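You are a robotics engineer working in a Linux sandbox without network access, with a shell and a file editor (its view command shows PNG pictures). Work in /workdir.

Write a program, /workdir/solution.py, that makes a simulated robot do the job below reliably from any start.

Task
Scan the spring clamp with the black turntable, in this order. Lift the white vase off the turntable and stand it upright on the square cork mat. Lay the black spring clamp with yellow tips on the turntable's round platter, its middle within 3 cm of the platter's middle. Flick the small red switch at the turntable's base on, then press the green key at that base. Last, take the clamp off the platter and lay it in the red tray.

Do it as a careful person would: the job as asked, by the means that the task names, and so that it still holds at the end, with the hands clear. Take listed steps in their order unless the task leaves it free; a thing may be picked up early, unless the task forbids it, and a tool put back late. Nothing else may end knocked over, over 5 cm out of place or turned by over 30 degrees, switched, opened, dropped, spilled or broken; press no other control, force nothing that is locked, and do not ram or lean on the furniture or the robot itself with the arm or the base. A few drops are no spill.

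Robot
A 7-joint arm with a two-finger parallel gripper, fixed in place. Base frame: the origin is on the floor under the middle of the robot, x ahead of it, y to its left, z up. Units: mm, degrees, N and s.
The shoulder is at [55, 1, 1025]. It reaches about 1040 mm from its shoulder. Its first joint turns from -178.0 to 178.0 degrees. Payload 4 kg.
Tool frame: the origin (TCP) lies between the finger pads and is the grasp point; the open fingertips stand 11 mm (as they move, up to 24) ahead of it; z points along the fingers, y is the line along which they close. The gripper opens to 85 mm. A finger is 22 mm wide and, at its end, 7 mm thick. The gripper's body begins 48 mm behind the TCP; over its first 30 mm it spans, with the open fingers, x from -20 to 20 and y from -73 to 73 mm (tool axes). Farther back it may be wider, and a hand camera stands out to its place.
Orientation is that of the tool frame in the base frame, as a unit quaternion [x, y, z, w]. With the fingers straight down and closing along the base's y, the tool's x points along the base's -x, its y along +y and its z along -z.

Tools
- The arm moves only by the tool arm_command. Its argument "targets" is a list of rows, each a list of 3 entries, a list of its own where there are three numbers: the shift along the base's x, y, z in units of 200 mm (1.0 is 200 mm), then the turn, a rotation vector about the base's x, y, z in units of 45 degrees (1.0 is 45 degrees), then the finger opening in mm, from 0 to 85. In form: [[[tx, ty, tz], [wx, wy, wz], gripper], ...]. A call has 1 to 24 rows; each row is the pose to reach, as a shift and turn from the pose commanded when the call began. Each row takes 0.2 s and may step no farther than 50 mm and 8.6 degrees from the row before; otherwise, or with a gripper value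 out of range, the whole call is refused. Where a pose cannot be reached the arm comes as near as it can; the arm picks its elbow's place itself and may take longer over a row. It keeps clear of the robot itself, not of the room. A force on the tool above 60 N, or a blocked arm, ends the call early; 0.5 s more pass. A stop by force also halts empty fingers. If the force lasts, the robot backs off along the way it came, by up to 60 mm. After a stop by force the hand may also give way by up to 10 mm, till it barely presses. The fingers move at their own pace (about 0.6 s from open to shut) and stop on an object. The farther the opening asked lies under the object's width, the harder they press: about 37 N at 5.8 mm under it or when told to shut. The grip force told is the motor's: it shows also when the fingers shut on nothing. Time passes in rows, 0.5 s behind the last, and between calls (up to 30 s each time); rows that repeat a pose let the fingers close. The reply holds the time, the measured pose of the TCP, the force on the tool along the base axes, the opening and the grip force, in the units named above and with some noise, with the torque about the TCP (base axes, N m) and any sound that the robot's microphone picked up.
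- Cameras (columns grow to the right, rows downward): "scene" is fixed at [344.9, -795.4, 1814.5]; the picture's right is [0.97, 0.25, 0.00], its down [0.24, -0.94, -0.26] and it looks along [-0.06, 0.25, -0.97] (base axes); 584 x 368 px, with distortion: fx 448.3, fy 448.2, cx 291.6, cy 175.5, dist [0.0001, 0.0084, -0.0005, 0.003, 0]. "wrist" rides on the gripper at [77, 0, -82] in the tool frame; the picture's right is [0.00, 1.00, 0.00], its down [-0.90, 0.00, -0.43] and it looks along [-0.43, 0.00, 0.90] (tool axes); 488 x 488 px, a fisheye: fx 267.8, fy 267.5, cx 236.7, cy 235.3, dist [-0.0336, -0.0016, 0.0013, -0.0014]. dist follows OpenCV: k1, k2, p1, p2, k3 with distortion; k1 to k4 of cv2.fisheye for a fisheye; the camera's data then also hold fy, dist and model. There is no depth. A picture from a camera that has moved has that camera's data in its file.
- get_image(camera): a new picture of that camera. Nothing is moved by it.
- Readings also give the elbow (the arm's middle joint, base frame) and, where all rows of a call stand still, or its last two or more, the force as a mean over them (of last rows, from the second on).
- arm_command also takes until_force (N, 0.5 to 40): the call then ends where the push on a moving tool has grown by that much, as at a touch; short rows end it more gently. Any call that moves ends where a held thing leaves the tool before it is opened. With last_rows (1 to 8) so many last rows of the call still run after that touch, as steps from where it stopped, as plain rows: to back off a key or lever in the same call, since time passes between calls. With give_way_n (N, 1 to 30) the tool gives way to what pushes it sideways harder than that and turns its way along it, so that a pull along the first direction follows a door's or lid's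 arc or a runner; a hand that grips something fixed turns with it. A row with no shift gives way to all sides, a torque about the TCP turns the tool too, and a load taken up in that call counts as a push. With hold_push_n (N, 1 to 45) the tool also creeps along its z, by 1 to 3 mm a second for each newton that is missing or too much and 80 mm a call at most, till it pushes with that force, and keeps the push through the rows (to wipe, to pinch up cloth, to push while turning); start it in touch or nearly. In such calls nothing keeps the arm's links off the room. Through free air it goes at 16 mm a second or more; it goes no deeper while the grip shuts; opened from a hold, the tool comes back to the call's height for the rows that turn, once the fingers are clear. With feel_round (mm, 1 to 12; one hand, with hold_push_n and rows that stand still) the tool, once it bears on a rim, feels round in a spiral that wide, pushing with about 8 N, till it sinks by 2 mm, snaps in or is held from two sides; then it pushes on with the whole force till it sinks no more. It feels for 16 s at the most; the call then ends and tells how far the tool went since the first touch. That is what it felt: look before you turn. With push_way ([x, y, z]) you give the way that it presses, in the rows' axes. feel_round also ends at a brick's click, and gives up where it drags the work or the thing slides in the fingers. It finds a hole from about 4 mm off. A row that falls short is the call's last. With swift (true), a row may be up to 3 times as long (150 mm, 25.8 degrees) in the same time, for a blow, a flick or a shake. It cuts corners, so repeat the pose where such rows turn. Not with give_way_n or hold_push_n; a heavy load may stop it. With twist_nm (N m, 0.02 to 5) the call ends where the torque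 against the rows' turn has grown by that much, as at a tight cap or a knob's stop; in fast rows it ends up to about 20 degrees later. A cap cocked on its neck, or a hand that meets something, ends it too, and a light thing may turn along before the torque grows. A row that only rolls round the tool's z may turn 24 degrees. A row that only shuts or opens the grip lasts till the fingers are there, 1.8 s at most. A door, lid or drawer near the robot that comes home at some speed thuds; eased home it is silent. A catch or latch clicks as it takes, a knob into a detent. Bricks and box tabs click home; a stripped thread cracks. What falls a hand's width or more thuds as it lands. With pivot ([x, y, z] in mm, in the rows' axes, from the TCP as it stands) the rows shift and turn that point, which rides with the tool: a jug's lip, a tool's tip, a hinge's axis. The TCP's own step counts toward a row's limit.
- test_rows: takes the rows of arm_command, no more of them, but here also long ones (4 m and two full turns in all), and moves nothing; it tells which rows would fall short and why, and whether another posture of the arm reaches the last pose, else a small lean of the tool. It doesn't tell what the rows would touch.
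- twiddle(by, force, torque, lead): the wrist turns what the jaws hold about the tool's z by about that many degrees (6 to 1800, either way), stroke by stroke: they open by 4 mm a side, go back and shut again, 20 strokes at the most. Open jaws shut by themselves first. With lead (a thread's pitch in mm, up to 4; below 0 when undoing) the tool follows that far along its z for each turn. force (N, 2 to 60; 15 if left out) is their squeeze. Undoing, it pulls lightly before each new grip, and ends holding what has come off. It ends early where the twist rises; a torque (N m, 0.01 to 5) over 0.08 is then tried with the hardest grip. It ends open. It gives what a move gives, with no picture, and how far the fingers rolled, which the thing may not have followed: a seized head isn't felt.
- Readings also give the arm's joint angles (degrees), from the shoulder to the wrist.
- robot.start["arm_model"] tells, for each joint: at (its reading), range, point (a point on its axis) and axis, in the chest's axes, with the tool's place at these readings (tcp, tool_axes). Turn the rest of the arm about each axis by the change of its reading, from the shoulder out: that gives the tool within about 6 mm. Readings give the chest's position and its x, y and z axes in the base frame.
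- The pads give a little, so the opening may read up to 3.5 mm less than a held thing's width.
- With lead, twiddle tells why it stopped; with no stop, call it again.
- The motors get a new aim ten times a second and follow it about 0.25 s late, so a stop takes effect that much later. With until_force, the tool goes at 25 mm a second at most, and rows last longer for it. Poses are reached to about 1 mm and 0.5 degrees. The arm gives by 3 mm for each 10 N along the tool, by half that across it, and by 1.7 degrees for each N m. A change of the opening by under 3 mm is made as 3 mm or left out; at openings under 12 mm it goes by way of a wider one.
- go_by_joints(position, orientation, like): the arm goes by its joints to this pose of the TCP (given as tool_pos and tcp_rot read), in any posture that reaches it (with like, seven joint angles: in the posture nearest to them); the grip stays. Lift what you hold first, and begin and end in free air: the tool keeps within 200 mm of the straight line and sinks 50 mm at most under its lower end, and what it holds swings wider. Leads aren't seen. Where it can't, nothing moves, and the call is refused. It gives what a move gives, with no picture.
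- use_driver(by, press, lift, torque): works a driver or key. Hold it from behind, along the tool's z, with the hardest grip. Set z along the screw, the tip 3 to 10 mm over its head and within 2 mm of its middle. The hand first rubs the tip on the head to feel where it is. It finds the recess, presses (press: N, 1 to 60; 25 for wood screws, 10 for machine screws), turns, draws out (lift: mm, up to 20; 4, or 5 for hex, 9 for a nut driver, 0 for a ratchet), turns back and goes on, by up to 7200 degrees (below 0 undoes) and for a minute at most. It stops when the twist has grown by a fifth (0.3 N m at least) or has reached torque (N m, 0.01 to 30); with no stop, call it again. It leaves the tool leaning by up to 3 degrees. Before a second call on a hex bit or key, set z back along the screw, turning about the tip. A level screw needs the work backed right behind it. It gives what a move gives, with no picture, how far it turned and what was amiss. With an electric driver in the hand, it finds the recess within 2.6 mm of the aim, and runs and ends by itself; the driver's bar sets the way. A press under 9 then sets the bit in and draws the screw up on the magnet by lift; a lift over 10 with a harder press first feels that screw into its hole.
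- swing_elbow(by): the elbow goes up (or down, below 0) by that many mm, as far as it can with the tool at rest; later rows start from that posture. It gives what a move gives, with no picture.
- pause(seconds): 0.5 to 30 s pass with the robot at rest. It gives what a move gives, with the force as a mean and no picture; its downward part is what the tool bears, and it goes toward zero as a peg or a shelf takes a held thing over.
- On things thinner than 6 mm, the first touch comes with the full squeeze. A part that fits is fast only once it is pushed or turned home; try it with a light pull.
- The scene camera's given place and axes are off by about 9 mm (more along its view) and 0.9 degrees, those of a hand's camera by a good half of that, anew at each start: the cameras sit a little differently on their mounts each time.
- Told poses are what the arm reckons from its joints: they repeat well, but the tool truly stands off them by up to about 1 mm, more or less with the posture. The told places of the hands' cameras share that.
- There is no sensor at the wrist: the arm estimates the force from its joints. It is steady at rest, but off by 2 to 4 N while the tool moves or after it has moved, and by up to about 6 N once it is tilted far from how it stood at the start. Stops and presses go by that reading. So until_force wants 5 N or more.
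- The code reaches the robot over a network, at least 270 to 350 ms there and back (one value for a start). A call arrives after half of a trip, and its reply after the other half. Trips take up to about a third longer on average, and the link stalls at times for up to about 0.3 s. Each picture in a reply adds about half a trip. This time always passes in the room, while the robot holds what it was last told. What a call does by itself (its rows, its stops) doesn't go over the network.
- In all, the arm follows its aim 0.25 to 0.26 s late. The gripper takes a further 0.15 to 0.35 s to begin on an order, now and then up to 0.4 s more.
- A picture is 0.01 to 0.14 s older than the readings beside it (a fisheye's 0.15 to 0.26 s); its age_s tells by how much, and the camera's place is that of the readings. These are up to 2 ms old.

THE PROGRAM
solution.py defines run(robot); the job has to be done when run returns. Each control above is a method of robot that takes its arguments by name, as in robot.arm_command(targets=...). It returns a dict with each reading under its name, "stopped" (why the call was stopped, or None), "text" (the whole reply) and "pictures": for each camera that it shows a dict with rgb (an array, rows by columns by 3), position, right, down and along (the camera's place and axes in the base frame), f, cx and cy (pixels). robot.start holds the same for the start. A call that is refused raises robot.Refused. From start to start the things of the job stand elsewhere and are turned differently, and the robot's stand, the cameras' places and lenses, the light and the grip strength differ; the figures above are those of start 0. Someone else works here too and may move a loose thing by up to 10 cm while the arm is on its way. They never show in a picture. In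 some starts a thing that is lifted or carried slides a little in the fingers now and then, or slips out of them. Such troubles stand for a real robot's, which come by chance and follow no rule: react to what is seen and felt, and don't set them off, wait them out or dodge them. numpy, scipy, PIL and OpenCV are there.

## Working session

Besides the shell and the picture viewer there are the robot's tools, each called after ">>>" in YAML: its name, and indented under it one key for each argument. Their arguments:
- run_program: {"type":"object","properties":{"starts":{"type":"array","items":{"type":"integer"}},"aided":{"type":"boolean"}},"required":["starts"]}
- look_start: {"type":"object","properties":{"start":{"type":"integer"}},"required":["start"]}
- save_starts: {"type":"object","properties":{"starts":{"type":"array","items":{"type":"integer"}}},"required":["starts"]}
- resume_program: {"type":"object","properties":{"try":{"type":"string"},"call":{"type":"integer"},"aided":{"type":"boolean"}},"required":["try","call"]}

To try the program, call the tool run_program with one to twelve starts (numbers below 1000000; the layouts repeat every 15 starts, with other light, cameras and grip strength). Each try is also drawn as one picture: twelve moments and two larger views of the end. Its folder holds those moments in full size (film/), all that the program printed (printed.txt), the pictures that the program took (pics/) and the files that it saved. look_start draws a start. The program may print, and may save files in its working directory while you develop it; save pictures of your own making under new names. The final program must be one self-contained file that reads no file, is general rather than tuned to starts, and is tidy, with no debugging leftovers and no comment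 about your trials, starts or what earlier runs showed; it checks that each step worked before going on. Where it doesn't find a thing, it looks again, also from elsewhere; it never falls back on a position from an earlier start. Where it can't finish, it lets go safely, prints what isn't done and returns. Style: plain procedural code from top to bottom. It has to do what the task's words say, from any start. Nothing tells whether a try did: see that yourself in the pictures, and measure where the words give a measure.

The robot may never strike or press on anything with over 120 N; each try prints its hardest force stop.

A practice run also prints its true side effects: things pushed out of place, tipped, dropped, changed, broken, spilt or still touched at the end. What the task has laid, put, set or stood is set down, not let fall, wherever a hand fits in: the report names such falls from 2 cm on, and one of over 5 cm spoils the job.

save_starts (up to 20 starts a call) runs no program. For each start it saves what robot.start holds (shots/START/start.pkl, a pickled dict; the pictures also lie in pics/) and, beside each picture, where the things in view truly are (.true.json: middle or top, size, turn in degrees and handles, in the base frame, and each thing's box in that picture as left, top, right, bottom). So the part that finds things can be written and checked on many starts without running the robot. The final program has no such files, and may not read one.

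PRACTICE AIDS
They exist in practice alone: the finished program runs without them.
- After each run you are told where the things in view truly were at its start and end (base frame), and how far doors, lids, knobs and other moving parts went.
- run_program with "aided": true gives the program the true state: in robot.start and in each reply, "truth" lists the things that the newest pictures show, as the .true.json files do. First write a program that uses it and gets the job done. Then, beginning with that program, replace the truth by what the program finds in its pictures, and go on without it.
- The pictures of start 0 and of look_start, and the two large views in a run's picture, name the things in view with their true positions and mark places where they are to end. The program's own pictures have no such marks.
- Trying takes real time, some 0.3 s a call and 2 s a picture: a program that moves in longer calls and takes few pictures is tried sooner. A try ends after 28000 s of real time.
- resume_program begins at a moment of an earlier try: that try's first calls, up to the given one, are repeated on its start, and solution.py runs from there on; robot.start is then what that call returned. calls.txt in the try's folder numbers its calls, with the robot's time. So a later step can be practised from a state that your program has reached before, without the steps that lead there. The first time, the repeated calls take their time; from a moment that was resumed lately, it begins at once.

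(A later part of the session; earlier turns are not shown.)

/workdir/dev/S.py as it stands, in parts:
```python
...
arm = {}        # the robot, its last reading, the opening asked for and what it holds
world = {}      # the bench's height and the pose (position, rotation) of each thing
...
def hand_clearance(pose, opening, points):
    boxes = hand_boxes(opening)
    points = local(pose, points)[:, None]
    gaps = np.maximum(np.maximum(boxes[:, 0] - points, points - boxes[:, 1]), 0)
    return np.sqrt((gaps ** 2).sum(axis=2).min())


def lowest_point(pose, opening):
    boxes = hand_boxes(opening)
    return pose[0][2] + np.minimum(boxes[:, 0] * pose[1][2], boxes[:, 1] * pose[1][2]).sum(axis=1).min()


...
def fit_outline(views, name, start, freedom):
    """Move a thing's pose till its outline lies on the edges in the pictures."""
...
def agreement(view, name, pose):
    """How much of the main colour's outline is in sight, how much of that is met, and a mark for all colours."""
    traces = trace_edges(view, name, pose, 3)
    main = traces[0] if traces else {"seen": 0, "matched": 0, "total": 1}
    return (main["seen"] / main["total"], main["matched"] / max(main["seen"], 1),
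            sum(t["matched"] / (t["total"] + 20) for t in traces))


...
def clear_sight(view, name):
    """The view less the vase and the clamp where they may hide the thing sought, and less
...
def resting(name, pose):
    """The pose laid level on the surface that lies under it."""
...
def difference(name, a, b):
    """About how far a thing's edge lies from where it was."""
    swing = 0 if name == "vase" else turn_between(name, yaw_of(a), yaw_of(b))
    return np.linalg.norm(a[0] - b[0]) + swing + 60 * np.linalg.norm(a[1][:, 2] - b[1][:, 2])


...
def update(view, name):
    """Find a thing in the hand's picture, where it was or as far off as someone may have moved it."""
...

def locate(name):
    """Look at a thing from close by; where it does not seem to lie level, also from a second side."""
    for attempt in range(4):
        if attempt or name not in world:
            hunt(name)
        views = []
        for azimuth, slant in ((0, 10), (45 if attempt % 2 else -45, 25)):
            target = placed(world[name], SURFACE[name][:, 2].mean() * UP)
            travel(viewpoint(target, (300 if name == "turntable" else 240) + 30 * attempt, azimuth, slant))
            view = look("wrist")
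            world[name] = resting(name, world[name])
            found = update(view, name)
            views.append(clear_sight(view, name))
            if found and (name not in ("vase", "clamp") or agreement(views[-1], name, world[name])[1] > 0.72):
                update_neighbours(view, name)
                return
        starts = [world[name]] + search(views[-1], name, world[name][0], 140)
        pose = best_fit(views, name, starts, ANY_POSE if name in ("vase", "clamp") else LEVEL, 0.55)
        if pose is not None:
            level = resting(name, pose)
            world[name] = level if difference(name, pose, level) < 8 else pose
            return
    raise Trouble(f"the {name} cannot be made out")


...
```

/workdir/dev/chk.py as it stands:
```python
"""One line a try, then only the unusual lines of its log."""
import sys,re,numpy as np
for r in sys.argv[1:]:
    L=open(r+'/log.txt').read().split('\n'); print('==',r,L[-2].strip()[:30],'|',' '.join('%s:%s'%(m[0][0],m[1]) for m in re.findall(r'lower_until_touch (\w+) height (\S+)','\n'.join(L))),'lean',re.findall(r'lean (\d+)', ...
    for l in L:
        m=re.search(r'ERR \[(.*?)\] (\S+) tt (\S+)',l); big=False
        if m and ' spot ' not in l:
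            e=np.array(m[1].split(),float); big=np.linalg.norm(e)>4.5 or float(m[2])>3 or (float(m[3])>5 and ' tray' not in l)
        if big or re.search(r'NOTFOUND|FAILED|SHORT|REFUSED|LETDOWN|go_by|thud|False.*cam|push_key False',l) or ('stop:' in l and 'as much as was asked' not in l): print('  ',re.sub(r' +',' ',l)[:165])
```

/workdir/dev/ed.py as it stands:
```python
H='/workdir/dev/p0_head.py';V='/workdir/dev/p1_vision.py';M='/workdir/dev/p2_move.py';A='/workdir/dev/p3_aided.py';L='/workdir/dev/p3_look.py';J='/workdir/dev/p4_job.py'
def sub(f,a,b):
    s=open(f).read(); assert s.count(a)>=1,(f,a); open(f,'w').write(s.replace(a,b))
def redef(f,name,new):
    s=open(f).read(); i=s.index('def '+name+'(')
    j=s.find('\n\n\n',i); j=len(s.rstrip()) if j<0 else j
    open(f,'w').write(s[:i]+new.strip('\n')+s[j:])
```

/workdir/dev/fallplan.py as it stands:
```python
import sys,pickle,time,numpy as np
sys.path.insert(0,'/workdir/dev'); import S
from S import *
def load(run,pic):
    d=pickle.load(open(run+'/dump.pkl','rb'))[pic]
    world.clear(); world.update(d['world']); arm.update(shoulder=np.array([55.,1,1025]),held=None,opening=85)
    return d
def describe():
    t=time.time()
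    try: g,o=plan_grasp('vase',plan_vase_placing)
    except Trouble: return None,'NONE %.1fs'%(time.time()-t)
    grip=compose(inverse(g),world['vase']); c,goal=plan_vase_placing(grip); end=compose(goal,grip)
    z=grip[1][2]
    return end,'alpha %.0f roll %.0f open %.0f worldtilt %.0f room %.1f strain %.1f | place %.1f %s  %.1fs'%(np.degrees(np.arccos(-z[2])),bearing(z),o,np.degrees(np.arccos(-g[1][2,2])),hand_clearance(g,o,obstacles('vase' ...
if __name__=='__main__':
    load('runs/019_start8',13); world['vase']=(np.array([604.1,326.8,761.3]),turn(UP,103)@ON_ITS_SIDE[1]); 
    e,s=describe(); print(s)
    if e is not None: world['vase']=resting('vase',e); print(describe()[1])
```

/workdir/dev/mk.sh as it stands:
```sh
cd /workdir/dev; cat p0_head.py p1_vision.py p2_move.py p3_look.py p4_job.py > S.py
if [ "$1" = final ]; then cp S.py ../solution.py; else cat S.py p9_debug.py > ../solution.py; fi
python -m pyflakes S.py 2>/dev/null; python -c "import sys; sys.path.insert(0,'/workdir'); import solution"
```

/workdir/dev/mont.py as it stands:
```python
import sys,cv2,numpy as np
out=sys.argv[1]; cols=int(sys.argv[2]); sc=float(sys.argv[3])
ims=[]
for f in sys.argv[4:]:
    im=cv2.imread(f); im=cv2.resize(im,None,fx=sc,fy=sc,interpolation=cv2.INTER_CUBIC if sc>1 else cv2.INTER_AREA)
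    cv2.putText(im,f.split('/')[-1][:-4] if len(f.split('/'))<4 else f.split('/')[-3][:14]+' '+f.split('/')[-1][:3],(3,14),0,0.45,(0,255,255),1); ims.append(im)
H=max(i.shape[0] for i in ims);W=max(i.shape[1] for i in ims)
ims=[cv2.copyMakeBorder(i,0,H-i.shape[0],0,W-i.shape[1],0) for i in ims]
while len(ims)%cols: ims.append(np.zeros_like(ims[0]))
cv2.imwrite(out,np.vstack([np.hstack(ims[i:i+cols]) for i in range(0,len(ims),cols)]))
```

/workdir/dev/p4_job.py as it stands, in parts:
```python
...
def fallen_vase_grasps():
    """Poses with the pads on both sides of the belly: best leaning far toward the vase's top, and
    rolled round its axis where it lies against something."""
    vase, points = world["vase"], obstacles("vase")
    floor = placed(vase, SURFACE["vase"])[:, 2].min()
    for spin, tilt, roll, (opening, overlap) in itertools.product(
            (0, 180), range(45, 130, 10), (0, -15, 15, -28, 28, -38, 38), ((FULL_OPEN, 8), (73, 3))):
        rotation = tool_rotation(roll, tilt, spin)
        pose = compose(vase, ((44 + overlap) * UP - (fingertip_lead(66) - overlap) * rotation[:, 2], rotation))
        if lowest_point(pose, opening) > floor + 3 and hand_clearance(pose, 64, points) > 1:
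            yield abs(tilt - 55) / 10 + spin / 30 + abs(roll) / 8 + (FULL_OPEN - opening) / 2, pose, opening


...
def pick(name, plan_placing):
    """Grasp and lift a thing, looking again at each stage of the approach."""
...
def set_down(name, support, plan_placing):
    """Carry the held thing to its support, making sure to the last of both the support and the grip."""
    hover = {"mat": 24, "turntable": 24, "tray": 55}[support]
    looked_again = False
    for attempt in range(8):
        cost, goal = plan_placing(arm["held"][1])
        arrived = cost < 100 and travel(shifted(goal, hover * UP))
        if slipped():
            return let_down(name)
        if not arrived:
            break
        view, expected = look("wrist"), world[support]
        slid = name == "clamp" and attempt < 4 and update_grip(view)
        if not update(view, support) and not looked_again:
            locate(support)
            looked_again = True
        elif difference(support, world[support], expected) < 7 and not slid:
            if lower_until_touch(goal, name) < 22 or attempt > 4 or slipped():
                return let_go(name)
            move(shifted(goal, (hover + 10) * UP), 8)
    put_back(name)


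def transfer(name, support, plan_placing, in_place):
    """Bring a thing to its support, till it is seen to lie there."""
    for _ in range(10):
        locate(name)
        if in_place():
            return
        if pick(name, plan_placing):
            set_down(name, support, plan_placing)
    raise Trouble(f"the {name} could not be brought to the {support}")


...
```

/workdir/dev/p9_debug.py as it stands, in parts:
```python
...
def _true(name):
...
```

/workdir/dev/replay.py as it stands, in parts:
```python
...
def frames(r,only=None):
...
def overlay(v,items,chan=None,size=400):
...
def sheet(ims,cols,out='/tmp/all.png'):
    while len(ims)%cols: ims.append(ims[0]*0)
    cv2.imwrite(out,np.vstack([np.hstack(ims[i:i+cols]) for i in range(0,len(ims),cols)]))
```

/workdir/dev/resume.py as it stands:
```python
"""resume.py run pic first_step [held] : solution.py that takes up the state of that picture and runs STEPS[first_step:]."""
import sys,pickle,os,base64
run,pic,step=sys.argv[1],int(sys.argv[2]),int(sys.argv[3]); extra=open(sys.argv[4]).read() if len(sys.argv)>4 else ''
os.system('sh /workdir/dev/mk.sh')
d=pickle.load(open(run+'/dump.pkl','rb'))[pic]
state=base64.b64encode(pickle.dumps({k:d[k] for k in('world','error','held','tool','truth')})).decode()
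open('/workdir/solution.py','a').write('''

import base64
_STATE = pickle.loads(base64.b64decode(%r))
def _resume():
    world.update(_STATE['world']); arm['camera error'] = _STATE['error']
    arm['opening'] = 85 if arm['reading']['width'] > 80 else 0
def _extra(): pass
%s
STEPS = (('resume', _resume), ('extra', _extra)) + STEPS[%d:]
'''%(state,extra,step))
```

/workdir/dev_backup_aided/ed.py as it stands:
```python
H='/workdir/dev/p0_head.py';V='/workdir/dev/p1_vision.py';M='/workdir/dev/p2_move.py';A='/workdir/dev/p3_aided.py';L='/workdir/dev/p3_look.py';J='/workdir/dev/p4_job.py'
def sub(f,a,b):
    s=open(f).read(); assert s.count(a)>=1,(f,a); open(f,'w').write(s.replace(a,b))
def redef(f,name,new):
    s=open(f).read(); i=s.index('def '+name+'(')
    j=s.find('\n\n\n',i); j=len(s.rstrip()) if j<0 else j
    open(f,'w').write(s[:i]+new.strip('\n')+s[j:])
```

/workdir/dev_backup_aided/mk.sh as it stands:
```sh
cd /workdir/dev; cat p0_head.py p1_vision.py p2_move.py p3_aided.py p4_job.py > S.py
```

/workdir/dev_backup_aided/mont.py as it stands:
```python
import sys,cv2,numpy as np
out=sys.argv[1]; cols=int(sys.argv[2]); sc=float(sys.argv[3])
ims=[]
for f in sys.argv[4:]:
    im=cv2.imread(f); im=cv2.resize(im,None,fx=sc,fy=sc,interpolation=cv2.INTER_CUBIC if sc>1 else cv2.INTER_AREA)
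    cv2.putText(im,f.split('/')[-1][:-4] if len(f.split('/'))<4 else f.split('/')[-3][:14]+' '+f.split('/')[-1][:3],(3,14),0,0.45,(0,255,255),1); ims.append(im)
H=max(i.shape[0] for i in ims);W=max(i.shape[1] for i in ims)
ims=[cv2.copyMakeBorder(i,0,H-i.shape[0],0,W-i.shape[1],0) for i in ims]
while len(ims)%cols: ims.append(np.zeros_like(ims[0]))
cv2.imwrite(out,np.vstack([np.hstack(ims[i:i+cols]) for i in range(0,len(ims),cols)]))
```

```bash
cd /workdir && f(){ awk -v a=$2 -v b=$3 '$1>=a && $1<=b' runs/026_start$1/log.txt | grep -v "pic \|travel ok" | sed 's/  */ /g' | cut -c1-170; }; echo == 27; grep -n DROPTEST runs/026_start27/log.txt; f 27 85 135 | head -40; echo == 24; tail -12 runs/026_start24/log.txt | grep -v "pic " | sed 's/  */ /g' | cut -c1-150
```

```text
== 27
43:  55.2  DROPTEST vase mat 0.35 [ 725. -125.  878.]
 90.1 update mat NOTFOUND q[0.08 1. ] [ 523.1 -257.8 719.9] yaw 67 tilt 0 ERR [ 0.1 0.2 -0.1] 0.7 tt 0
 90.1 SHORT ched as far as the arm can: row 11 (row 11: joint 4 at its end (1 is at the shoulder); short by 12.0 mm and 2.0 degrees) [-157. 99. -44. 145. 42. 2. 94.]
 95.8 SHORT oached as far as the arm can: row 1 (row 1: joint 4 at its end (1 is at the shoulder); short by 13.0 mm and 0.0 degrees) [-159. 100. -46. 145. 53. 5. 82.]
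 97.2 SHORT oached as far as the arm can: row 1 (row 1: joint 4 at its end (1 is at the shoulder); short by 27.0 mm and 0.0 degrees) [-159. 100. -46. 145. 54. 5. 81.]
 98.2 SHORT oached as far as the arm can: row 1 (row 1: joint 4 at its end (1 is at the shoulder); short by 21.0 mm and 4.0 degrees) [-160. 101. -46. 145. 58. 6. 77.]
 99.3 SHORT oached as far as the arm can: row 1 (row 1: joint 4 at its end (1 is at the shoulder); short by 14.0 mm and 0.0 degrees) [-160. 101. -46. 145. 58. 6. 77.]
 100.3 SHORT oached as far as the arm can: row 1 (row 1: joint 4 at its end (1 is at the shoulder); short by 27.0 mm and 0.0 degrees) [-160. 101. -47. 145. 60. 7. 75.]
 101.3 SHORT oached as far as the arm can: row 1 (row 1: joint 4 at its end (1 is at the shoulder); short by 24.0 mm and 4.0 degrees) [-161. 101. -47. 145. 60. 7. 75.]
 102.4 travel FAILED [ 271. -162. 800.] [-161 101 -47 145 60 7 75] elbow z 947
 102.4 update mat ok q[0.64 0.94] [ 524.4 -258.6 719.9] yaw 68 tilt 0 ERR [ 1.4 -0.6 -0.1] 0.0 tt 0
 102.4 locate mat [ 524.4 -258.6 719.9] yaw 68 tilt 0 ERR [ 1.4 -0.6 -0.1] 0.0 tt 0
 110.2 POSTURE go_by_joints [-68. 48. -1. 92. -73. 96. 141.]
 119.7 update mat NOTFOUND q[0.04 0. ] [ 524.4 -258.6 719.9] yaw 68 tilt 0 ERR [ 1.4 -0.6 -0.1] 0.0 tt 0
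 119.7 stop: stopped in row 8: the force on the tool changed by as much as was asked; the commanded pos [-0.2, -1.3, -0.5] [500.0, -275.3, 789.7] 56.8
 122.8 lower_until_touch vase height 11.5 lean 0 force [-0.2 -1.3 -0.5]
 131.6 update vase ok q[1. 1.] [ 521.1 -257.8 729.9] yaw -3 tilt 0 ERR [ 0.1 0.2 -0.1] 0.0 tt 0
 131.6 update clamp ok q[0.87 0.67] [ 600.1 -217.9 719.9] yaw -45 tilt 0 ERR [ 1.6 1.5 -0.1] 0.1 tt 13
 131.6 locate vase [ 521.1 -257.8 729.9] yaw -3 tilt 0 ERR [ 0.1 0.2 -0.1] 0.0 tt 0
 134.5 update clamp ok q[1. 0.77] [ 599.6 -217. 719.9] yaw -45 tilt 0 ERR [ 1. 2.4 -0.1] 0.3 tt 13
 134.5 update vase ok q[0.81 0.98] [ 521.2 -256.8 729.9] yaw -6 tilt 0 ERR [ 0.2 1.2 -0.1] 0.0 tt 0
 134.5 locate clamp [ 599.6 -217. 719.9] yaw -45 tilt 0 ERR [ 1. 2.4 -0.1] 0.3 tt 13
 134.5 plan_grasp clamp [ 585. -146. 749.] open 34 tilt 25 twist -44 room 30
== 24
 295.0 travel ok [ 510. -228. 1074.] [-5 9 27 98 -8 48 7] elbow z 1439
 295.0 spot clamp ok [ 708.8 -263.2 718.4] yaw 85 tilt 0 ERR [-13.9 -2.9 -33.6] 0.7 tt 46
 298.5 travel ok [ 634. -232. 890.] [-12 36 16 94 -21 28 18] elbow z 1365
 298.5 update clamp NOTFOUND q[1. 0.16] [ 708.8 -263.2 718.4] yaw 85 tilt 0 ERR [-13.9 -2.9 -33.6] 0.7 tt 46
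 302.3 travel ok [ 599. -310. 865.] [-68 51 -34 88 -23 33 89] elbow z 1291
 302.3 update clamp NOTFOUND q[1. 0.05] [ 708.8 -263.2 718.4] yaw 85 tilt 0 ERR [-13.9 -2.9 -33.6] 0.7 tt 46
 302.3 locate clamp [ 707.2 -264.1 737.1] yaw 85 tilt 47 ERR [-15.4 -3.8 -14.9] 0.7 tt 46
 306.6 travel ok [ 599. -310. 1038.] [-66 37 -33 76 -22 55 75] elbow z 1363
 306.6 END cpu 32
```

```bash
cd /workdir && python dev/mont.py /tmp/a.png 3 0.85 $(ls runs/026_start27/pics/*wrist.png | tail -1) $(ls runs/026_start24/pics/*wrist.png | tail -1) $(ls runs/026_start31/pics/*wrist.png | tail -2 | head -1)
```

```text
(no output)
```

View /tmp/a.png

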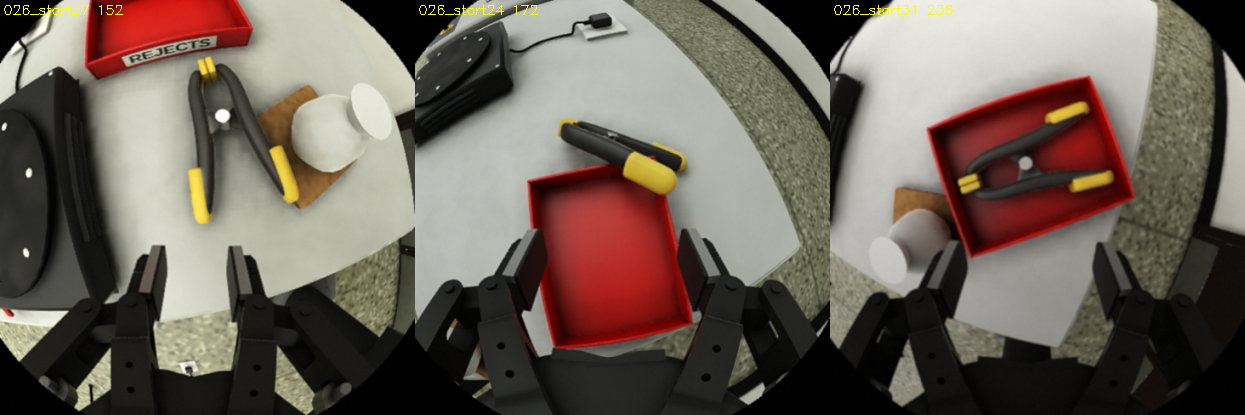

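```bash
cd /workdir && f(){ awk -v a=$2 -v b=$3 '$1>=a && $1<=b' runs/026_start$1/log.txt | grep -v "pic " | sed 's/  */ /g' | cut -c1-150; }; echo == 27; f 27 134.5 162; echo == 31; t=$(grep "DROPTEST clamp tray" runs/026_start31/log.txt | awk '{print $1}'); f 31 $t 460 | grep -v "travel ok\|update vase" | head -42
```

```text
== 27
 134.5 travel ok [ 541. -193. 869.] [ 10 34 46 111 -53 32 47] elbow z 1369
 134.5 update clamp ok q[1. 0.77] [ 599.6 -217. 719.9] yaw -45 tilt 0 ERR [ 1. 2.4 -0.1] 0.3 tt 13
 134.5 update vase ok q[0.81 0.98] [ 521.2 -256.8 729.9] yaw -6 tilt 0 ERR [ 0.2 1.2 -0.1] 0.0 tt 0
 134.5 locate clamp [ 599.6 -217. 719.9] yaw -45 tilt 0 ERR [ 1. 2.4 -0.1] 0.3 tt 13
 134.5 plan_grasp clamp [ 585. -146. 749.] open 34 tilt 25 twist -44 room 30
 141.6 travel ok [ 566. -114. 830.] [ 39 53 66 108 -52 35 -10] elbow z 1272
 141.6 update clamp NOTFOUND q[1. 0.51] [ 599.6 -217. 719.9] yaw -45 tilt 0 ERR [ 1. 2.4 -0.1] 0.3 tt 13
 144.0 pick clamp FAILED w 34.5 f 0.1
 146.4 travel ok [ 540. -193. 870.] [ 9 34 45 111 -52 32 46] elbow z 1372
 146.4 update clamp ok q[1. 0.79] [ 599.4 -217.4 719.9] yaw -45 tilt 0 ERR [ 0.8 2. -0.1] 0.3 tt 13
 146.4 locate clamp [ 599.4 -217.4 719.9] yaw -45 tilt 0 ERR [ 0.8 2. -0.1] 0.3 tt 13
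 146.4 plan_grasp clamp [ 585. -147. 749.] open 34 tilt 25 twist -44 room 30
 152.6 travel ok [ 566. -114. 829.] [ 39 53 66 108 -53 35 -10] elbow z 1271
 152.6 update clamp NOTFOUND q[1. 0.58] [ 599.4 -217.4 719.9] yaw -45 tilt 0 ERR [ 0.8 2. -0.1] 0.3 tt 13
 155.1 pick clamp FAILED w 34.5 f 0.0
 157.3 travel ok [ 540. -194. 869.] [ 9 34 45 112 -52 31 47] elbow z 1372
 157.3 update clamp ok q[1. 0.81] [ 599.1 -217.2 719.9] yaw -45 tilt 0 ERR [ 0.5 2.2 -0.1] 0.3 tt 13
 157.3 locate clamp [ 599.1 -217.2 719.9] yaw -45 tilt 0 ERR [ 0.5 2.2 -0.1] 0.3 tt 13
 157.3 plan_grasp clamp [ 585. -147. 749.] open 34 tilt 25 twist -44 room 30
== 31
 391.6 DROPTEST clamp tray 0.77 [583. 257. 844.]
 399.4 let_down LETDOWN clamp
 401.7 update clamp ok q[1. 0.74] [630.5 342.5 720.2] yaw 172 tilt 0 ERR [-1. 1. 0.2] 0.5 tt 2
 401.7 update tray ok q[0.92 0.75] [584.2 170.7 720.2] yaw 127 tilt 0 ERR [0.2 0.7 0.2] 0.2 tt 3
 401.7 locate clamp [630.5 342.5 720.2] yaw 172 tilt 0 ERR [-1. 1. 0.2] 0.5 tt 2
 401.7 plan_grasp clamp [621. 344. 742.] open 78 tilt 0 twist -40 room 10
 412.1 update clamp ok q[1. 0.83] [629.6 342. 720.2] yaw 172 tilt 0 ERR [-1.8 0.4 0.2] 0.7 tt 2
 415.6 update clamp ok q[1. 0.86] [629.7 341.7 720.2] yaw 172 tilt 0 ERR [-1.7 0.2 0.2] 0.6 tt 2
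 419.2 update clamp ok q[0.91 0.85] [629.9 341.7 722.1] yaw 172 tilt 1 ERR [-1.5 0.2 2.1] 0.8 tt 2
 424.2 pick clamp ok w 59.2 f 34.7
 427.7 update_grip False [584.3 170.6 778.8] yaw 127 tilt 0 ERR [-0.1 0.5 1.8] 0.2 tt 0 q[0.86 0.88] w 59.2
 427.7 update tray ok q[0.56 0.81] [581.8 168.5 720.2] yaw 128 tilt 0 ERR [-2.2 -1.5 0.2] 1.0 tt 3
 427.7 stop: stopped in row 16: the force on the tool changed by as much as was asked; the commanded po [-1.4, -0.1, 0.4] [578.2, 179.8, 752.2] 59.2
 432.9 stop: stopped in row 6: the force on the tool changed by as much as was asked; the commanded pos [-1.8, 0.4, 0.2] [577.7, 179.4, 752.2] 59.2
 434.8 stop: stopped in row 6: the force on the tool changed by as much as was asked; the commanded pos [-0.1, 0.8, 0.4] [577.2, 179.4, 752.2] 59.2
 436.9 stop: stopped in row 6: the force on the tool changed by as much as was asked; the commanded pos [0.4, 0.8, -0.5] [577.6, 179.4, 752.1] 59.2
 439.0 lower_until_touch clamp height 8.1 lean 0 force [ 0.4 0.8 -0.5]
 446.6 update clamp ok q[1. 0.74] [582.7 172.3 723.2] yaw 127 tilt 0 ERR [-1.7 3.1 -6.8] 0.2 tt 5
 446.6 update tray ok q[0.96 0.58] [582.9 169. 720.2] yaw 128 tilt 0 ERR [-1.1 -1. 0.2] 1.1 tt 3
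 446.6 locate clamp [582.7 172.3 723.2] yaw 127 tilt 0 ERR [-1.7 3.1 -6.8] 0.2 tt 5
 449.9 update tray ok q[0.96 0.77] [583.5 169.4 720.2] yaw 128 tilt 0 ERR [-0.5 -0.6 0.2] 0.8 tt 3
 449.9 update mat ok q[0.82 0.86] [468. 266.6 720.2] yaw 9 tilt 0 ERR [-0. -0.4 0.2] 0.1 tt 0
 449.9 update clamp ok q[1. 0.72] [586.5 169.6 723.2] yaw 126 tilt 0 ERR [ 2.1 0.5 -6.8] 0.6 tt 5
 449.9 locate vase [472. 254.8 730.2] yaw 123 tilt 0 ERR [-1. -0.2 0.2] 0.0 tt 0
 453.0 END cpu 39
```

```bash
cd /workdir && awk '$1>=285 && $1<=392' runs/026_start31/log.txt | grep -v "pic \|  move" | sed 's/  */ /g' | cut -c1-170 | grep -n "tray\|stop\|LET\|pick\|plan_\|DROP\|SHORT" | head -40
```

```text
4: 285.9 stop: stopped in row 18: the force on the tool changed by as much as was asked; the commanded po [-0.2, 1.0, 0.3] [525.1, 544.4, 810.2] 56.8
26: 363.2 plan_grasp clamp [521. 553. 812.] open 78 tilt 15 twist 60 room 210
31: 384.9 pick clamp ok w 59.2 f 35.1
32: 391.6 DROPTEST clamp tray 0.77 [583. 257. 844.]
```

```bash
cd /workdir && python - <<'E'
import pickle,re
D=pickle.load(open('runs/026_start31/dump.pkl','rb')); last=None
for i,d in enumerate(D):
    for t in d['truth'] or []:
        if 'tray' in t['name'] and (t['centre'],t['yaw'])!=last: last=(t['centre'],t['yaw']); print(i,last)
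E
grep -n "pic \(2[0-9]\|1[3-9]\) \|DROP" runs/026_start31/log.txt | awk '{printf "%s %s %s | ", $2,$3,$4}'
```

```text
0 ([674.0, 285.0, 737.0], 160.0)
13 ([680.0, 283.0, 737.0], 158.0)
16 ([579.0, 173.0, 743.0], 126.0)
18 ([581.0, 169.0, 743.0], 128.0)
19 ([582.0, 168.0, 743.0], 128.0)
47 ([584.0, 170.0, 743.0], 127.0)
71.3 DROPTEST vase | 80.7 pic 13 | 86.4 pic 14 | 89.8 pic 15 | 107.5 pic 16 | 114.0 pic 17 | 119.9 pic 18 | 131.2 pic 19 | 138.4 pic 20 | 141.8 pic 21 | 165.5 pic 22 | 172.3 pic 23 | 175.7 pic 24 | 188.1 pic 25 | 194.6 pic 26 | 200.9 pic 27 | 218.5 pic 28 | 221.7 pic 29 | 244.7 DROPTEST clamp | 391.6 DROPTEST clamp | 
```

```bash
cd /workdir && awk '$1>=71 && $1<=142' runs/026_start31/log.txt | grep -v "pic \|  move" | sed 's/  */ /g' | cut -c1-170; python - <<'E'
import pickle,cv2,numpy as np
D=pickle.load(open('runs/026_start31/dump.pkl','rb'))
cv2.imwrite('/tmp/a.png',np.hstack([cv2.resize(cv2.imdecode(D[i]['cam']['rgb'],1)[...,::-1],(400,400)) for i in (13,15,16)]))
E
```

```text
 71.3 DROPTEST vase mat 0.07 [502. 480. 879.]
 79.0 let_down LETDOWN vase
 80.7 travel ok [448. 426. 967.] [43 25 -6 96 4 34 -3] elbow z 1408
 80.7 update vase ok q[1. 0.99] [594.2 415.4 760.8] yaw 80 tilt 102 ERR [0.5 0.3 1.3] 0.0 tt 101
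 80.7 update clamp ok q[1. 0.93] [405.9 376.9 720.2] yaw -7 tilt 0 ERR [-1.4 -0.4 -0.8] 0.5 tt 2
 80.7 locate vase [594.2 415.4 760.8] yaw 80 tilt 102 ERR [0.5 0.3 1.3] 0.0 tt 101
 80.7 plan_grasp vase [582. 359. 756.] open 85.0 tilt 49 twist 48 room 14
 86.4 travel ok [552. 298. 815.] [-17 57 -44 116 28 -13 52] elbow z 1256
 86.4 update vase ok q[1. 0.97] [594.2 414.1 760.8] yaw 80 tilt 102 ERR [ 0.4 -1. 1.3] 0.0 tt 101
 89.8 update vase ok q[1. 0.93] [594.1 414.1 760.8] yaw 80 tilt 102 ERR [ 0.4 -1. 1.3] 0.0 tt 101
 101.8 pick vase ok w 64.4 f 34.8
 107.5 travel ok [479. 251. 811.] [ -2 69 -23 64 -20 86 -45] elbow z 1179
 107.5 update mat NOTFOUND q[0.76 0. ] [466.7 269.9 720.2] yaw 9 tilt 0 ERR [-0.3 3.9 0.2] 1.2 tt 0
 114.0 travel ok [438. 359. 871.] [ 57 69 -20 48 51 112 35] elbow z 1175
 114.0 update mat ok q[1. 0.81] [466.8 265.2 720.2] yaw 9 tilt 0 ERR [-0.2 -0.8 0.2] 0.7 tt 0
 114.0 update tray ok q[0.72 0.61] [589.4 159.7 720.2] yaw 125 tilt 0 ERR [ 10.4 -13.3 0.2] 1.2 tt 3
 114.0 locate mat [466.8 265.2 720.2] yaw 9 tilt 0 ERR [-0.2 -0.8 0.2] 0.7 tt 0
 119.9 travel ok [480. 249. 811.] [ 3 72 -20 54 -18 97 -42] elbow z 1157
 119.9 update mat NOTFOUND q[0.83 0.08] [466.8 265.2 720.2] yaw 9 tilt 0 ERR [-0.2 -0.8 0.2] 0.7 tt 0
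 119.9 stop: stopped in row 6: the force on the tool changed by as much as was asked; the commanded pos [-2.4, 1.0, 0.7] [479.0, 250.2, 801.5] 57.2
 122.8 lower_until_touch vase height 14.0 lean 0 force [-2.4 1. 0.7]
 131.2 travel ok [418. 221. 918.] [ 13 14 -22 123 15 24 -14] elbow z 1433
 131.2 update vase ok q[1. 0.89] [498.3 238.1 770.8] yaw -31 tilt 102 ERR [-0.7 -0.1 1.3] 0.0 tt 101
 131.2 update tray ok q[0.96 0.77] [581.3 167.2 720.2] yaw 129 tilt 0 ERR [-0.7 -0.8 0.2] 0.6 tt 3
 131.2 update clamp ok q[1. 0.66] [405.3 378.2 720.2] yaw -6 tilt 0 ERR [-2. 0.9 -0.8] 1.0 tt 2
 131.2 locate vase [498.3 238.1 770.8] yaw -31 tilt 102 ERR [-0.7 -0.1 1.3] 0.0 tt 101
 131.2 plan_grasp vase [449. 267. 766.] open 85.0 tilt 47 twist -65 room 21
 138.4 travel ok [392. 301. 826.] [ 99 52 42 110 24 37 -119] elbow z 1277
 138.4 update vase ok q[1. 0.89] [498.3 237.9 770.8] yaw -31 tilt 102 ERR [-0.7 0. 1.3] 0.0 tt 101
 141.8 update vase ok q[1. 0.92] [498. 238.4 770.8] yaw -31 tilt 102 ERR [-0.9 0.4 1.3] 0.0 tt 101
```

View /tmp/a.png

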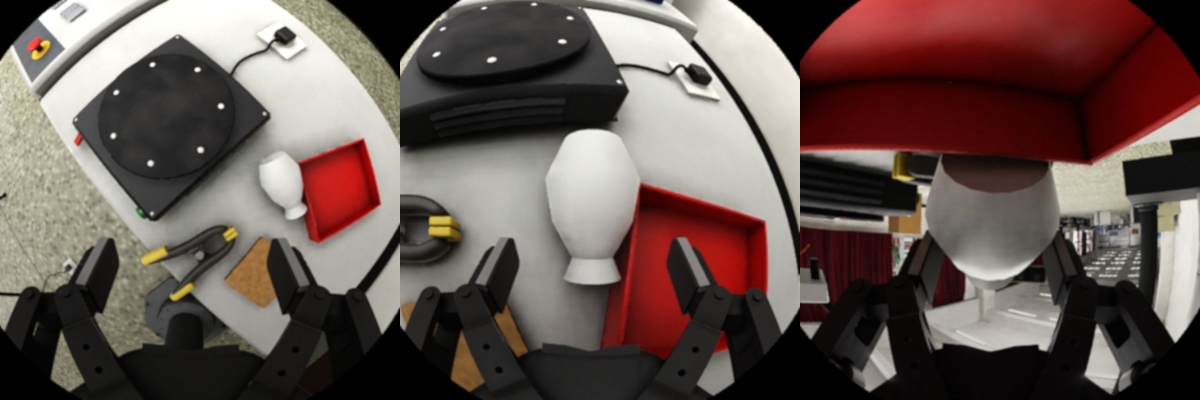

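```bash
cd /workdir && awk '$2>=64 && $2<=80' runs/023_start25/calls.txt; cat > solution.py <<'E'
import numpy as np
def run(robot):
    print(robot.start['text'][:600])
    for i in range(3):
        r=robot.get_image(camera='wrist')
        print(r['time'],r['width'],[(t['centre'],t['tilt']) for t in r['truth'] if 'vase' in t['name']])
E
```

```text
29 65.2 s arm_command
30 65.5 s get_image
31 68.2 s arm_command
32 70.2 s arm_command
33 72.0 s arm_command
34 74.8 s arm_command
35 77.2 s arm_command
36 79.5 s arm_command
37 79.8 s get_image
```

>>> resume_program:
  try: "023_start25"
  call: 32
  aided: true

```text
start 25: the program crashed; ended at 71 s after 1 calls; force stops 0; side effects: scan model tipped; picture: runs/027_start25/film.png
truly, at the start (base frame, mm): plaster vase model middle [744.0, -132.0, 837.0], turned 51.0 degrees; cork box liner middle [368.0, -388.0, 725.0], turned -19.0 degrees; spring clamp middle [485.0, -244.0, 732.0], turned -45.0 degrees; scanner platter top [700.0, -106.0, 787.0], turned -135.0 degrees; scanner turntable power switch middle [668.0, 50.0, 742.0], turned to -0.0 degrees (shut 0.0, open 50.0); scanner turntable scan key middle [551.0, -77.0, 748.0], slid to -0.0 (shut 0.0, open 4.0); reject tray middle [541.0, -503.0, 737.0], turned -136.0 degrees; scanner turntable platter middle [700.0, -106.0, 782.0], turned to 0.0 degrees (shut 0.0, open 360.0); scanner turntable middle [700.0, -106.0, 747.0], turned -135.0 degrees
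truly, at the end (base frame, mm): plaster vase model middle [677.0, -60.0, 816.0], turned 41.0 degrees; cork box liner middle [368.0, -388.0, 725.0], turned -19.0 degrees; spring clamp middle [485.0, -244.0, 732.0], turned -45.0 degrees; scanner turntable power switch middle [668.0, 50.0, 742.0], turned to -0.0 degrees (shut 0.0, open 50.0); reject tray middle [541.0, -503.0, 737.0], turned -136.0 degrees; scanner turntable platter middle [700.0, -106.0, 782.0], turned to -0.2 degrees (shut 0.0, open 360.0); scanner turntable middle [700.0, -106.0, 747.0], turned -135.0 degrees; scanner turntable cord middle [847.0, -249.0, 730.0]; scanner turntable plug middle [919.0, -325.0, 732.0], turned -135.0 degrees; tacked steel coupon middle [942.0, 93.0, 754.0], turned -135.0 degrees; laser welder emergency stop middle [905.0, 226.0, 774.0], slid to 0.0 (shut 0.0, open 8.0)
truly, parts that move: scanner turntable power switch turns from 0 (shut) to 50 (open) degrees: -0 at the start, -0 to -0 on the way, -0 at the end; scanner turntable scan key slides from 0 (shut) to 4 (open) mm: -0 at the start, -0 to -0 on the way, -0 at the end; scanner turntable platter turns from 0 (shut) to 360 (open) degrees: 0 at the start, -0.8 to 0 on the way, -0.2 at the end; laser welder emergency stop slides from 0 (shut) to 8 (open) mm: 0 at the start, 0 to 0 on the way, 0 at the end
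time: 70.2
tool_pos: [736.2, -124.8, 880.3]
tcp_rot: [0.865, -0.322, 0.36, 0.133]
wrist_force: [-0.4, 0.3, -0.1]
ft_torque: [-0.08, -0.05, 0.03]
width: 34.9
finger_force: 2.7
joint angles: [23.2, 48.1, 35.6, 93.0, 25.8, 12.0, -70.2]
elbow: [353.1, 118.1, 1302.9]
joints allow a turn about the tool's z of: [190.0, -280.0]
chest position: [-0.3, -0.0, 1024.6]
chest axes: [[1.0, 0.0, 0.0], [0.0, 1.0, 0.0], [0.0, 0.0, 1.0]]
stopped in row 5: the held thing left the tool; the commanded pose is now the measured one
Traceback (most recent call last):
  File "solution.py", line 6, in run
    print(r['time'],r['width'],[(t['centre'],t['tilt']) for t in r['truth'] if 'vase' in t['name']])
          ~^^^^^^^^
KeyError: 'time'
```

```bash
cd /workdir && for r in runs/022_*; do grep -B4 "lower_until_touch" $r/log.txt | grep -o "update \(mat\|turntable\|tray\) [a-zA-Z]* q\[[^]]*\]" | sed 's/update //; s/  */ /g' | tr '\n' ';'; echo; done; python - <<'E'
import sys; sys.path.insert(0,'dev')
from ed import *
sub(J,'''        if lowest_point(pose, opening) > floor + 3 and hand_clearance(pose, 64, points) > 1:
''','''        pinches_more = min(hand_clearance(pose, width, points) for width in (48, 60, 72)) < 2
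        if lowest_point(pose, opening) > floor + 3 and not pinches_more:
''')
sub(J,'''    for _ in range(10):
        locate(name)
        if in_place():
            return
        if pick(name, plan_placing):
            set_down(name, support, plan_placing)
''','''    misses = 0
    for _ in range(10):
        locate(name, from_two_sides=misses > 1)
        if in_place():
            return
        misses += 1
        if pick(name, plan_placing):
            set_down(name, support, plan_placing)
            misses = 0
''')
sub(L,'def locate(name):','def locate(name, from_two_sides=False):')
sub(L,'''            if found and (name not in ("vase", "clamp") or agreement(views[-1], name, world[name])[1] > 0.72):
''','''            level = name not in ("vase", "clamp") or agreement(views[-1], name, world[name])[1] > 0.72
            if found and level and not from_two_sides:
''')
sub(L,'''            level = resting(name, pose)
            world[name] = level if difference(name, pose, level) < 8 else pose
''','''            world[name] = resting(name, pose) if difference(name, pose, resting(name, pose)) < 8 else pose
''')
E
sh dev/mk.sh; python dev/fallcover.py
```

```text
mat ok q[0.28 0.87];turntable ok q[0.52 0.98];tray ok q[0.18 1. ];
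mat ok q[0.29 0.98];turntable ok q[0.67 0.76];tray ok q[0.44 1. ];
turntable ok q[0.54 0.98];tray ok q[0.67 1. ];
mat ok q[0.32 0.96];turntable ok q[0.54 0.89];tray ok q[0.46 1. ];
mat ok q[0.31 0.96];turntable ok q[0.54 0.92];tray ok q[0.57 1. ];
mat ok q[0.22 1. ];turntable ok q[0.62 0.83];tray ok q[0.61 0.99];
mat ok q[0.2 0.97];turntable ok q[0.54 0.97];tray ok q[0.2 1. ];
mat ok q[0.28 0.93];turntable ok q[0.53 0.91];tray ok q[0.46 1. ];
mat ok q[0.33 0.83];turntable ok q[0.59 0.94];tray ok q[0.48 1. ];
mat ok q[0.32 0.96];turntable ok q[0.6 0.76];tray ok q[0.4 1. ];
mat ok q[0.44 0.92];turntable ok q[0.55 0.85];tray ok q[0.2 1. ];
mat ok q[0.21 1. ];turntable ok q[0.6 0.88];tray ok q[0.67 1. ];
Counter({'direct': 160, 'two': 34, 'NONE1': 2})
0 NONE1 [ 325. -668.] 353 -1 NONE 0.2s
5 NONE1 [746. 494.] 38 55 NONE 0.2s
```

```bash
cd /workdir && python - <<'E'
import sys; sys.path.insert(0,'dev')
from ed import *
sub(J,'''        if not update(view, support) and not looked_again:
''','''        in_sight = agreement(clear_sight(view, support), support, expected)[0] > 0.12
        if not update(view, support) and in_sight and not looked_again:
''')
E
awk '$2>=78 && $2<=82' runs/026_start31/calls.txt; awk '$2>=130 && $2<=135' runs/026_start27/calls.txt; awk '$1>=130 && $1<=135' runs/026_start27/log.txt | grep "pic "; python dev/resume.py runs/026_start31 13 1
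```

```text
36 79.0 s arm_command
37 80.7 s arm_command
38 81.0 s get_image
63 131.6 s arm_command
64 131.9 s get_image
65 134.5 s arm_command
66 134.8 s get_image
 131.6   pic 19 wrist
 134.5   pic 20 wrist
```

>>> resume_program:
  try: "026_start31"
  call: 37
  aided: true

```text
start 31: the program ran to its end; ended at 327 s after 115 calls; force stops 0; side effects: none; picture: runs/028_start31/film.png
truly, at the start (base frame, mm): plaster vase model middle [499.0, 545.0, 837.0], turned 35.0 degrees; cork box liner middle [467.0, 270.0, 725.0], turned 9.0 degrees; spring clamp middle [407.0, 400.0, 732.0], turned 0.0 degrees; scanner platter top [520.0, 570.0, 787.0], turned -90.0 degrees; scanner turntable power switch middle [387.0, 658.0, 742.0], turned to -0.0 degrees (shut 0.0, open 50.0); scanner turntable scan key middle [394.0, 485.0, 748.0], slid to -0.0 (shut 0.0, open 4.0); reject tray middle [674.0, 285.0, 737.0], turned 160.0 degrees; scanner turntable platter middle [520.0, 570.0, 782.0], turned to 0.0 degrees (shut 0.0, open 360.0)
truly, at the end (base frame, mm): plaster vase model middle [452.0, 273.0, 780.0], turned 61.0 degrees; cork box liner middle [467.0, 270.0, 725.0], turned 9.0 degrees; spring clamp middle [686.0, 303.0, 736.0], turned -21.0 degrees; scanner platter top [520.0, 570.0, 787.0], turned -93.0 degrees; scanner turntable power switch middle [387.0, 658.0, 753.0], turned to 50.0 degrees (shut 0.0, open 50.0); scanner turntable scan key middle [394.0, 485.0, 748.0], slid to -0.0 (shut 0.0, open 4.0); reject tray middle [680.0, 283.0, 737.0], turned 158.0 degrees; scanner turntable platter middle [520.0, 570.0, 782.0], turned to -2.7 degrees (shut 0.0, open 360.0)
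truly, parts that move: scanner turntable power switch turns from 0 (shut) to 50 (open) degrees: -0 at the start, -0 to 50 on the way, 50 at the end; scanner turntable scan key slides from 0 (shut) to 4 (open) mm: -0 at the start, -0 to 4 on the way, -0 at the end; scanner turntable platter turns from 0 (shut) to 360 (open) degrees: 0 at the start, -2.7 to 0 on the way, -2.7 at the end; laser welder emergency stop slides from 0 (shut) to 8 (open) mm: 0 at the start, 0 to 0 on the way, 0 at the end
Done: the vase stands on the mat, the clamp was scanned and lies in the tray.
```

```bash
cd /workdir && python dev/chk.py runs/028_start31; grep "plan_grasp\|pick \|lower_until" runs/028_start31/log.txt | sed 's/  */ /g' | cut -c1-110; python dev/resume.py runs/026_start27 20 2
```

```text
== runs/028_start31 326.3  END cpu 16 | v:0.2 v:1.1 c:0.2 c:1.0 lean ['0'] cal [] room ['20'] elbow 1148
    82.0 update vase ok q[1. 0.99] [594.1 415.5 760.8] yaw 80 tilt 102 ERR [0.3 0.5 1.3] 0.0 tt 101
    82.0 locate vase [594.1 415.5 760.8] yaw 80 tilt 102 ERR [0.3 0.5 1.3] 0.0 tt 101
    88.0 update vase ok q[1. 0.92] [593.5 415.9 760.8] yaw 80 tilt 102 ERR [-0.2 0.8 1.3] 0.0 tt 101
    91.5 update vase ok q[1. 0.88] [593.7 416.1 760.8] yaw 79 tilt 102 ERR [-0.5 1.1 1.3] 0.0 tt 101
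    104.2 update mat NOTFOUND q[0.08 0.62] [466.7 269.9 720.2] yaw 9 tilt 0 ERR [-0.3 -0.1 0.2] 0.2 tt 0
    116.8 update vase ok q[1. 0.94] [525.4 220.2 770.8] yaw -38 tilt 102 ERR [-0.3 -0. 1.3] 0.0 tt 101
    116.8 locate vase [525.4 220.2 770.8] yaw -38 tilt 102 ERR [-0.3 -0. 1.3] 0.0 tt 101
    123.6 update vase ok q[1. 0.86] [524.8 220.9 770.8] yaw -37 tilt 102 ERR [-1.1 0.6 1.3] 0.0 tt 101
    127.1 update vase ok q[1. 0.85] [524.5 221.1 770.8] yaw -37 tilt 102 ERR [-1.4 0.6 1.3] 0.0 tt 101
    172.7 stop: stopped in row 5: the held thing left the tool; the commanded pose is now the measured one [0.8, 2.4, -1.4] [411.5, 377.1, 770.2] 36.8
    181.3 let_down LETDOWN clamp
    181.3 pick clamp FAILED w 70.0 f 0.0
    207.4 update_grip False [523.5 567.2 811.7] yaw 60 tilt 0 ERR [ 2.9 -3.6 3.7] 0.7 tt 3 q[0.78 0.13] w 14.8
    323.2 update clamp NOTFOUND q[1. 0.24] [678. 283.1 723.2] yaw -21 tilt 0 ERR [-0.1 0.4 -0.8] 0.1 tt 2
 82.0 plan_grasp vase [578. 373. 762.] open 73 tilt 37 twist 35 room 17
 99.2 pick vase ok w 65.6 f 35.2
 109.0 lower_until_touch vase height 0.2 lean 102 force [-1.8 0.3 -0.2]
 116.8 plan_grasp vase [480. 255. 766.] open 85.0 tilt 47 twist -69 room 20
 135.3 pick vase ok w 54.0 f 33.7
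 144.4 lower_until_touch vase height 1.1 lean 0 force [-0.4 0.6 -0.2]
 155.8 plan_grasp clamp [411. 377. 745.] open 78 tilt 25 twist -54 room 12
 181.3 pick clamp FAILED w 70.0 f 0.0
 183.9 plan_grasp clamp [346. 441. 749.] open 34 tilt 25 twist -72 room 35
 203.4 pick clamp ok w 14.8 f 34.8
 212.5 lower_until_touch clamp height 0.2 lean 0 force [0.7 1.7 0.1]
 282.7 plan_grasp clamp [524. 579. 811.] open 78 tilt 10 twist 8 room 171
 302.1 pick clamp ok w 59.2 f 34.7
 313.3 lower_until_touch clamp height 1.0 lean 0 force [ 0.8 1.3 -0.8]
```

>>> resume_program:
  try: "026_start27"
  call: 65
  aided: true

```text
start 27: the program ran to its end; ended at 300 s after 83 calls; force stops 0; side effects: none; picture: runs/029_start27/film.png
truly, at the start (base frame, mm): plaster vase model middle [828.0, 2.0, 837.0], turned -132.0 degrees; cork box liner middle [523.0, -258.0, 725.0], turned -22.0 degrees; spring clamp middle [626.0, -192.0, 732.0], turned -45.0 degrees; scanner platter top [771.0, -35.0, 787.0], turned -135.0 degrees; scanner turntable power switch middle [739.0, 121.0, 742.0], turned to -0.0 degrees (shut 0.0, open 50.0); scanner turntable scan key middle [622.0, -6.0, 748.0], slid to -0.0 (shut 0.0, open 4.0); reject tray middle [743.0, -318.0, 737.0], turned -135.0 degrees
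truly, at the end (base frame, mm): plaster vase model middle [521.0, -258.0, 780.0], turned -50.0 degrees; cork box liner middle [523.0, -258.0, 725.0], turned -22.0 degrees; spring clamp middle [737.0, -306.0, 736.0], turned 40.0 degrees; scanner platter top [771.0, -35.0, 787.0], turned -130.0 degrees; scanner turntable power switch middle [740.0, 121.0, 753.0], turned to 50.0 degrees (shut 0.0, open 50.0); scanner turntable scan key middle [622.0, -6.0, 748.0], slid to -0.0 (shut 0.0, open 4.0); reject tray middle [744.0, -320.0, 737.0], turned -136.0 degrees; scanner turntable platter middle [771.0, -35.0, 782.0], turned to 5.2 degrees (shut 0.0, open 360.0)
truly, parts that move: scanner turntable power switch turns from 0 (shut) to 50 (open) degrees: -0 at the start, -0 to 50 on the way, 50 at the end; scanner turntable scan key slides from 0 (shut) to 4 (open) mm: -0 at the start, -0 to 4 on the way, -0 at the end; scanner turntable platter turns from 0 (shut) to 360 (open) degrees: 0 at the start, 0 to 5.3 on the way, 5.2 at the end; laser welder emergency stop slides from 0 (shut) to 8 (open) mm: 0 at the start, 0 to 0 on the way, 0 at the end
Done: the vase stands on the mat, the clamp was scanned and lies in the tray.
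```

```bash
cd /workdir && sh dev/mk.sh && cat > /tmp/t4.py <<'E'
import sys,os; sys.path.insert(0,'/workdir/dev')
from replay import *
S.arm.update(shoulder=np.array([55.,1,1025]),held=None,opening=85)
for r in sorted(glob.glob('runs/022_*')+['runs/028_start31']):
    n=len(pickle.load(open(r+'/dump.pkl','rb')))
    for i,d,v in frames(r,list(range(n-3,n))):
        T=[t for t in d['truth'] if t['name']=='spring clamp']
        if d['held'] or not T or not 734<T[0]['centre'][2]<738 or d['cam']['model']!='fisheye': continue
        if np.linalg.norm(S.world['clamp'][0]-v['pose'][0])>270: continue
        out=[]
        for k in (0,1):
            w=dict(v,colours=dict(v['colours'],dark=v['colours']['dark']*(1-k*v['colours']['red'])))
            w=S.clear_sight(w,'clamp'); p=S.fit_outline([w],'clamp',S.world['clamp'],S.LEVEL)
            out.append('%.2f err %.1f'%(S.agreement(w,'clamp',p)[1],np.linalg.norm((p[0]-S._true('clamp')[0][0])[:2])))
        print(r[5:],i,' | '.join(out)); break
E
python /tmp/t4.py
```

```text
022_start20 31 0.79 err 1.7 | 0.82 err 1.2
022_start21 29 0.83 err 1.3 | 0.84 err 1.3
022_start22 29 0.82 err 0.4 | 0.82 err 0.5
022_start23 32 0.80 err 1.3 | 0.80 err 1.3
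022_start24 31 0.82 err 2.7 | 0.82 err 2.8
022_start25 29 0.89 err 0.8 | 0.89 err 0.8
022_start26 32 0.82 err 1.9 | 0.82 err 1.6
022_start27 35 0.85 err 1.5 | 0.89 err 1.7
022_start28 29 0.83 err 1.6 | 0.82 err 1.5
022_start29 30 0.81 err 1.6 | 0.84 err 1.4
022_start30 29 0.81 err 1.8 | 0.84 err 2.1
022_start31 32 0.85 err 0.8 | 0.85 err 0.9
028_start31 27 0.83 err 0.6 | 0.83 err 0.7
```

```bash
cd /workdir && grep -B2 -A3 "update clamp NOTFOUND" runs/022_start25/log.txt runs/022_start31/log.txt runs/028_start31/log.txt | sed 's/runs.//; s/.log.txt//; s/  */ /g' | cut -c1-130; cat > /tmp/t5.py <<'E'
import sys,os; sys.path.insert(0,'/workdir/dev')
from replay import *
ims=[]
for r in ('runs/022_start25','runs/022_start31','runs/028_start31'):
    n=len(pickle.load(open(r+'/dump.pkl','rb')))
    for i,d,v in frames(r,[n-1]): ims.append(overlay(S.clear_sight(v,'clamp'),[('clamp',S.world['clamp'])],'dark',380))
sheet(ims,3)
E
python /tmp/t5.py
```

```text
022_start25- 229.5 update tray ok q[0.84 0.67] [ 537.9 -502.1 719.8] yaw 44 tilt 0 ERR [-3.1 0.9 -0.2] 0.0 tt 0
022_start25- 229.5 update mat ok q[0.95 0.95] [ 368.4 -387.8 719.8] yaw 71 tilt 0 ERR [ 0.4 0.2 -0.2] 0.0 tt 0
022_start25: 229.5 update clamp NOTFOUND q[1. 0.42] [ 544.4 -498.4 722.8] yaw -135 tilt 0 ERR [ 0.8 0.2 -1.2] 0.4 tt 2
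022_start25- 229.5 locate vase [ 368.8 -387.9 729.8] yaw 74 tilt 0 ERR [-0.2 0.1 -0.2] 0.0 tt 0
022_start25- 232.6 travel ok [ 327. -338. 1040.] [-86 6 -37 107 6 48 -5] elbow z 1444
022_start25- 232.6 END cpu 20
--
022_start31- 241.4 update vase ok q[1. 1.] [474.4 257.7 730.3] yaw -91 tilt 0 ERR [-0.6 0.7 0.3] 0.0 tt 0
022_start31- 241.4 update tray ok q[0.89 0.74] [672.5 285.8 720.3] yaw 161 tilt 0 ERR [-1.5 0.8 0.3] 0.8 tt 0
022_start31: 241.4 update clamp NOTFOUND q[1. 0.45] [674.6 286.1 723.3] yaw -19 tilt 0 ERR [-0.3 0.7 -0.7] 0.2 tt 2
022_start31- 241.4 locate vase [474.4 257.7 730.3] yaw -91 tilt 0 ERR [-0.6 0.7 0.3] 0.0 tt 0
022_start31- 244.5 travel ok [ 420. 224. 1040.] [-26 10 -66 107 15 50 -13] elbow z 1440
022_start31- 244.5 END cpu 21
--
028_start31- 323.2 update tray ok q[0.82 0.79] [679.6 283.1 720.2] yaw 159 tilt 0 ERR [-0.4 0.1 0.2] 0.6 tt 0
028_start31- 323.2 update mat ok q[0.77 0.95] [466.3 270.1 720.2] yaw 9 tilt 0 ERR [-0.7 0.1 0.2] 0.1 tt 0
028_start31: 323.2 update clamp NOTFOUND q[1. 0.24] [678. 283.1 723.2] yaw -21 tilt 0 ERR [-0.1 0.4 -0.8] 0.1 tt 2
028_start31- 323.2 locate vase [451.3 273.6 730.2] yaw -150 tilt 0 ERR [-0.7 0.6 0.2] 0.0 tt 0
028_start31- 326.3 travel ok [ 399. 237. 1040.] [-28 9 -70 108 14 50 -13] elbow z 1441
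028_start31- 326.3 END cpu 16
```

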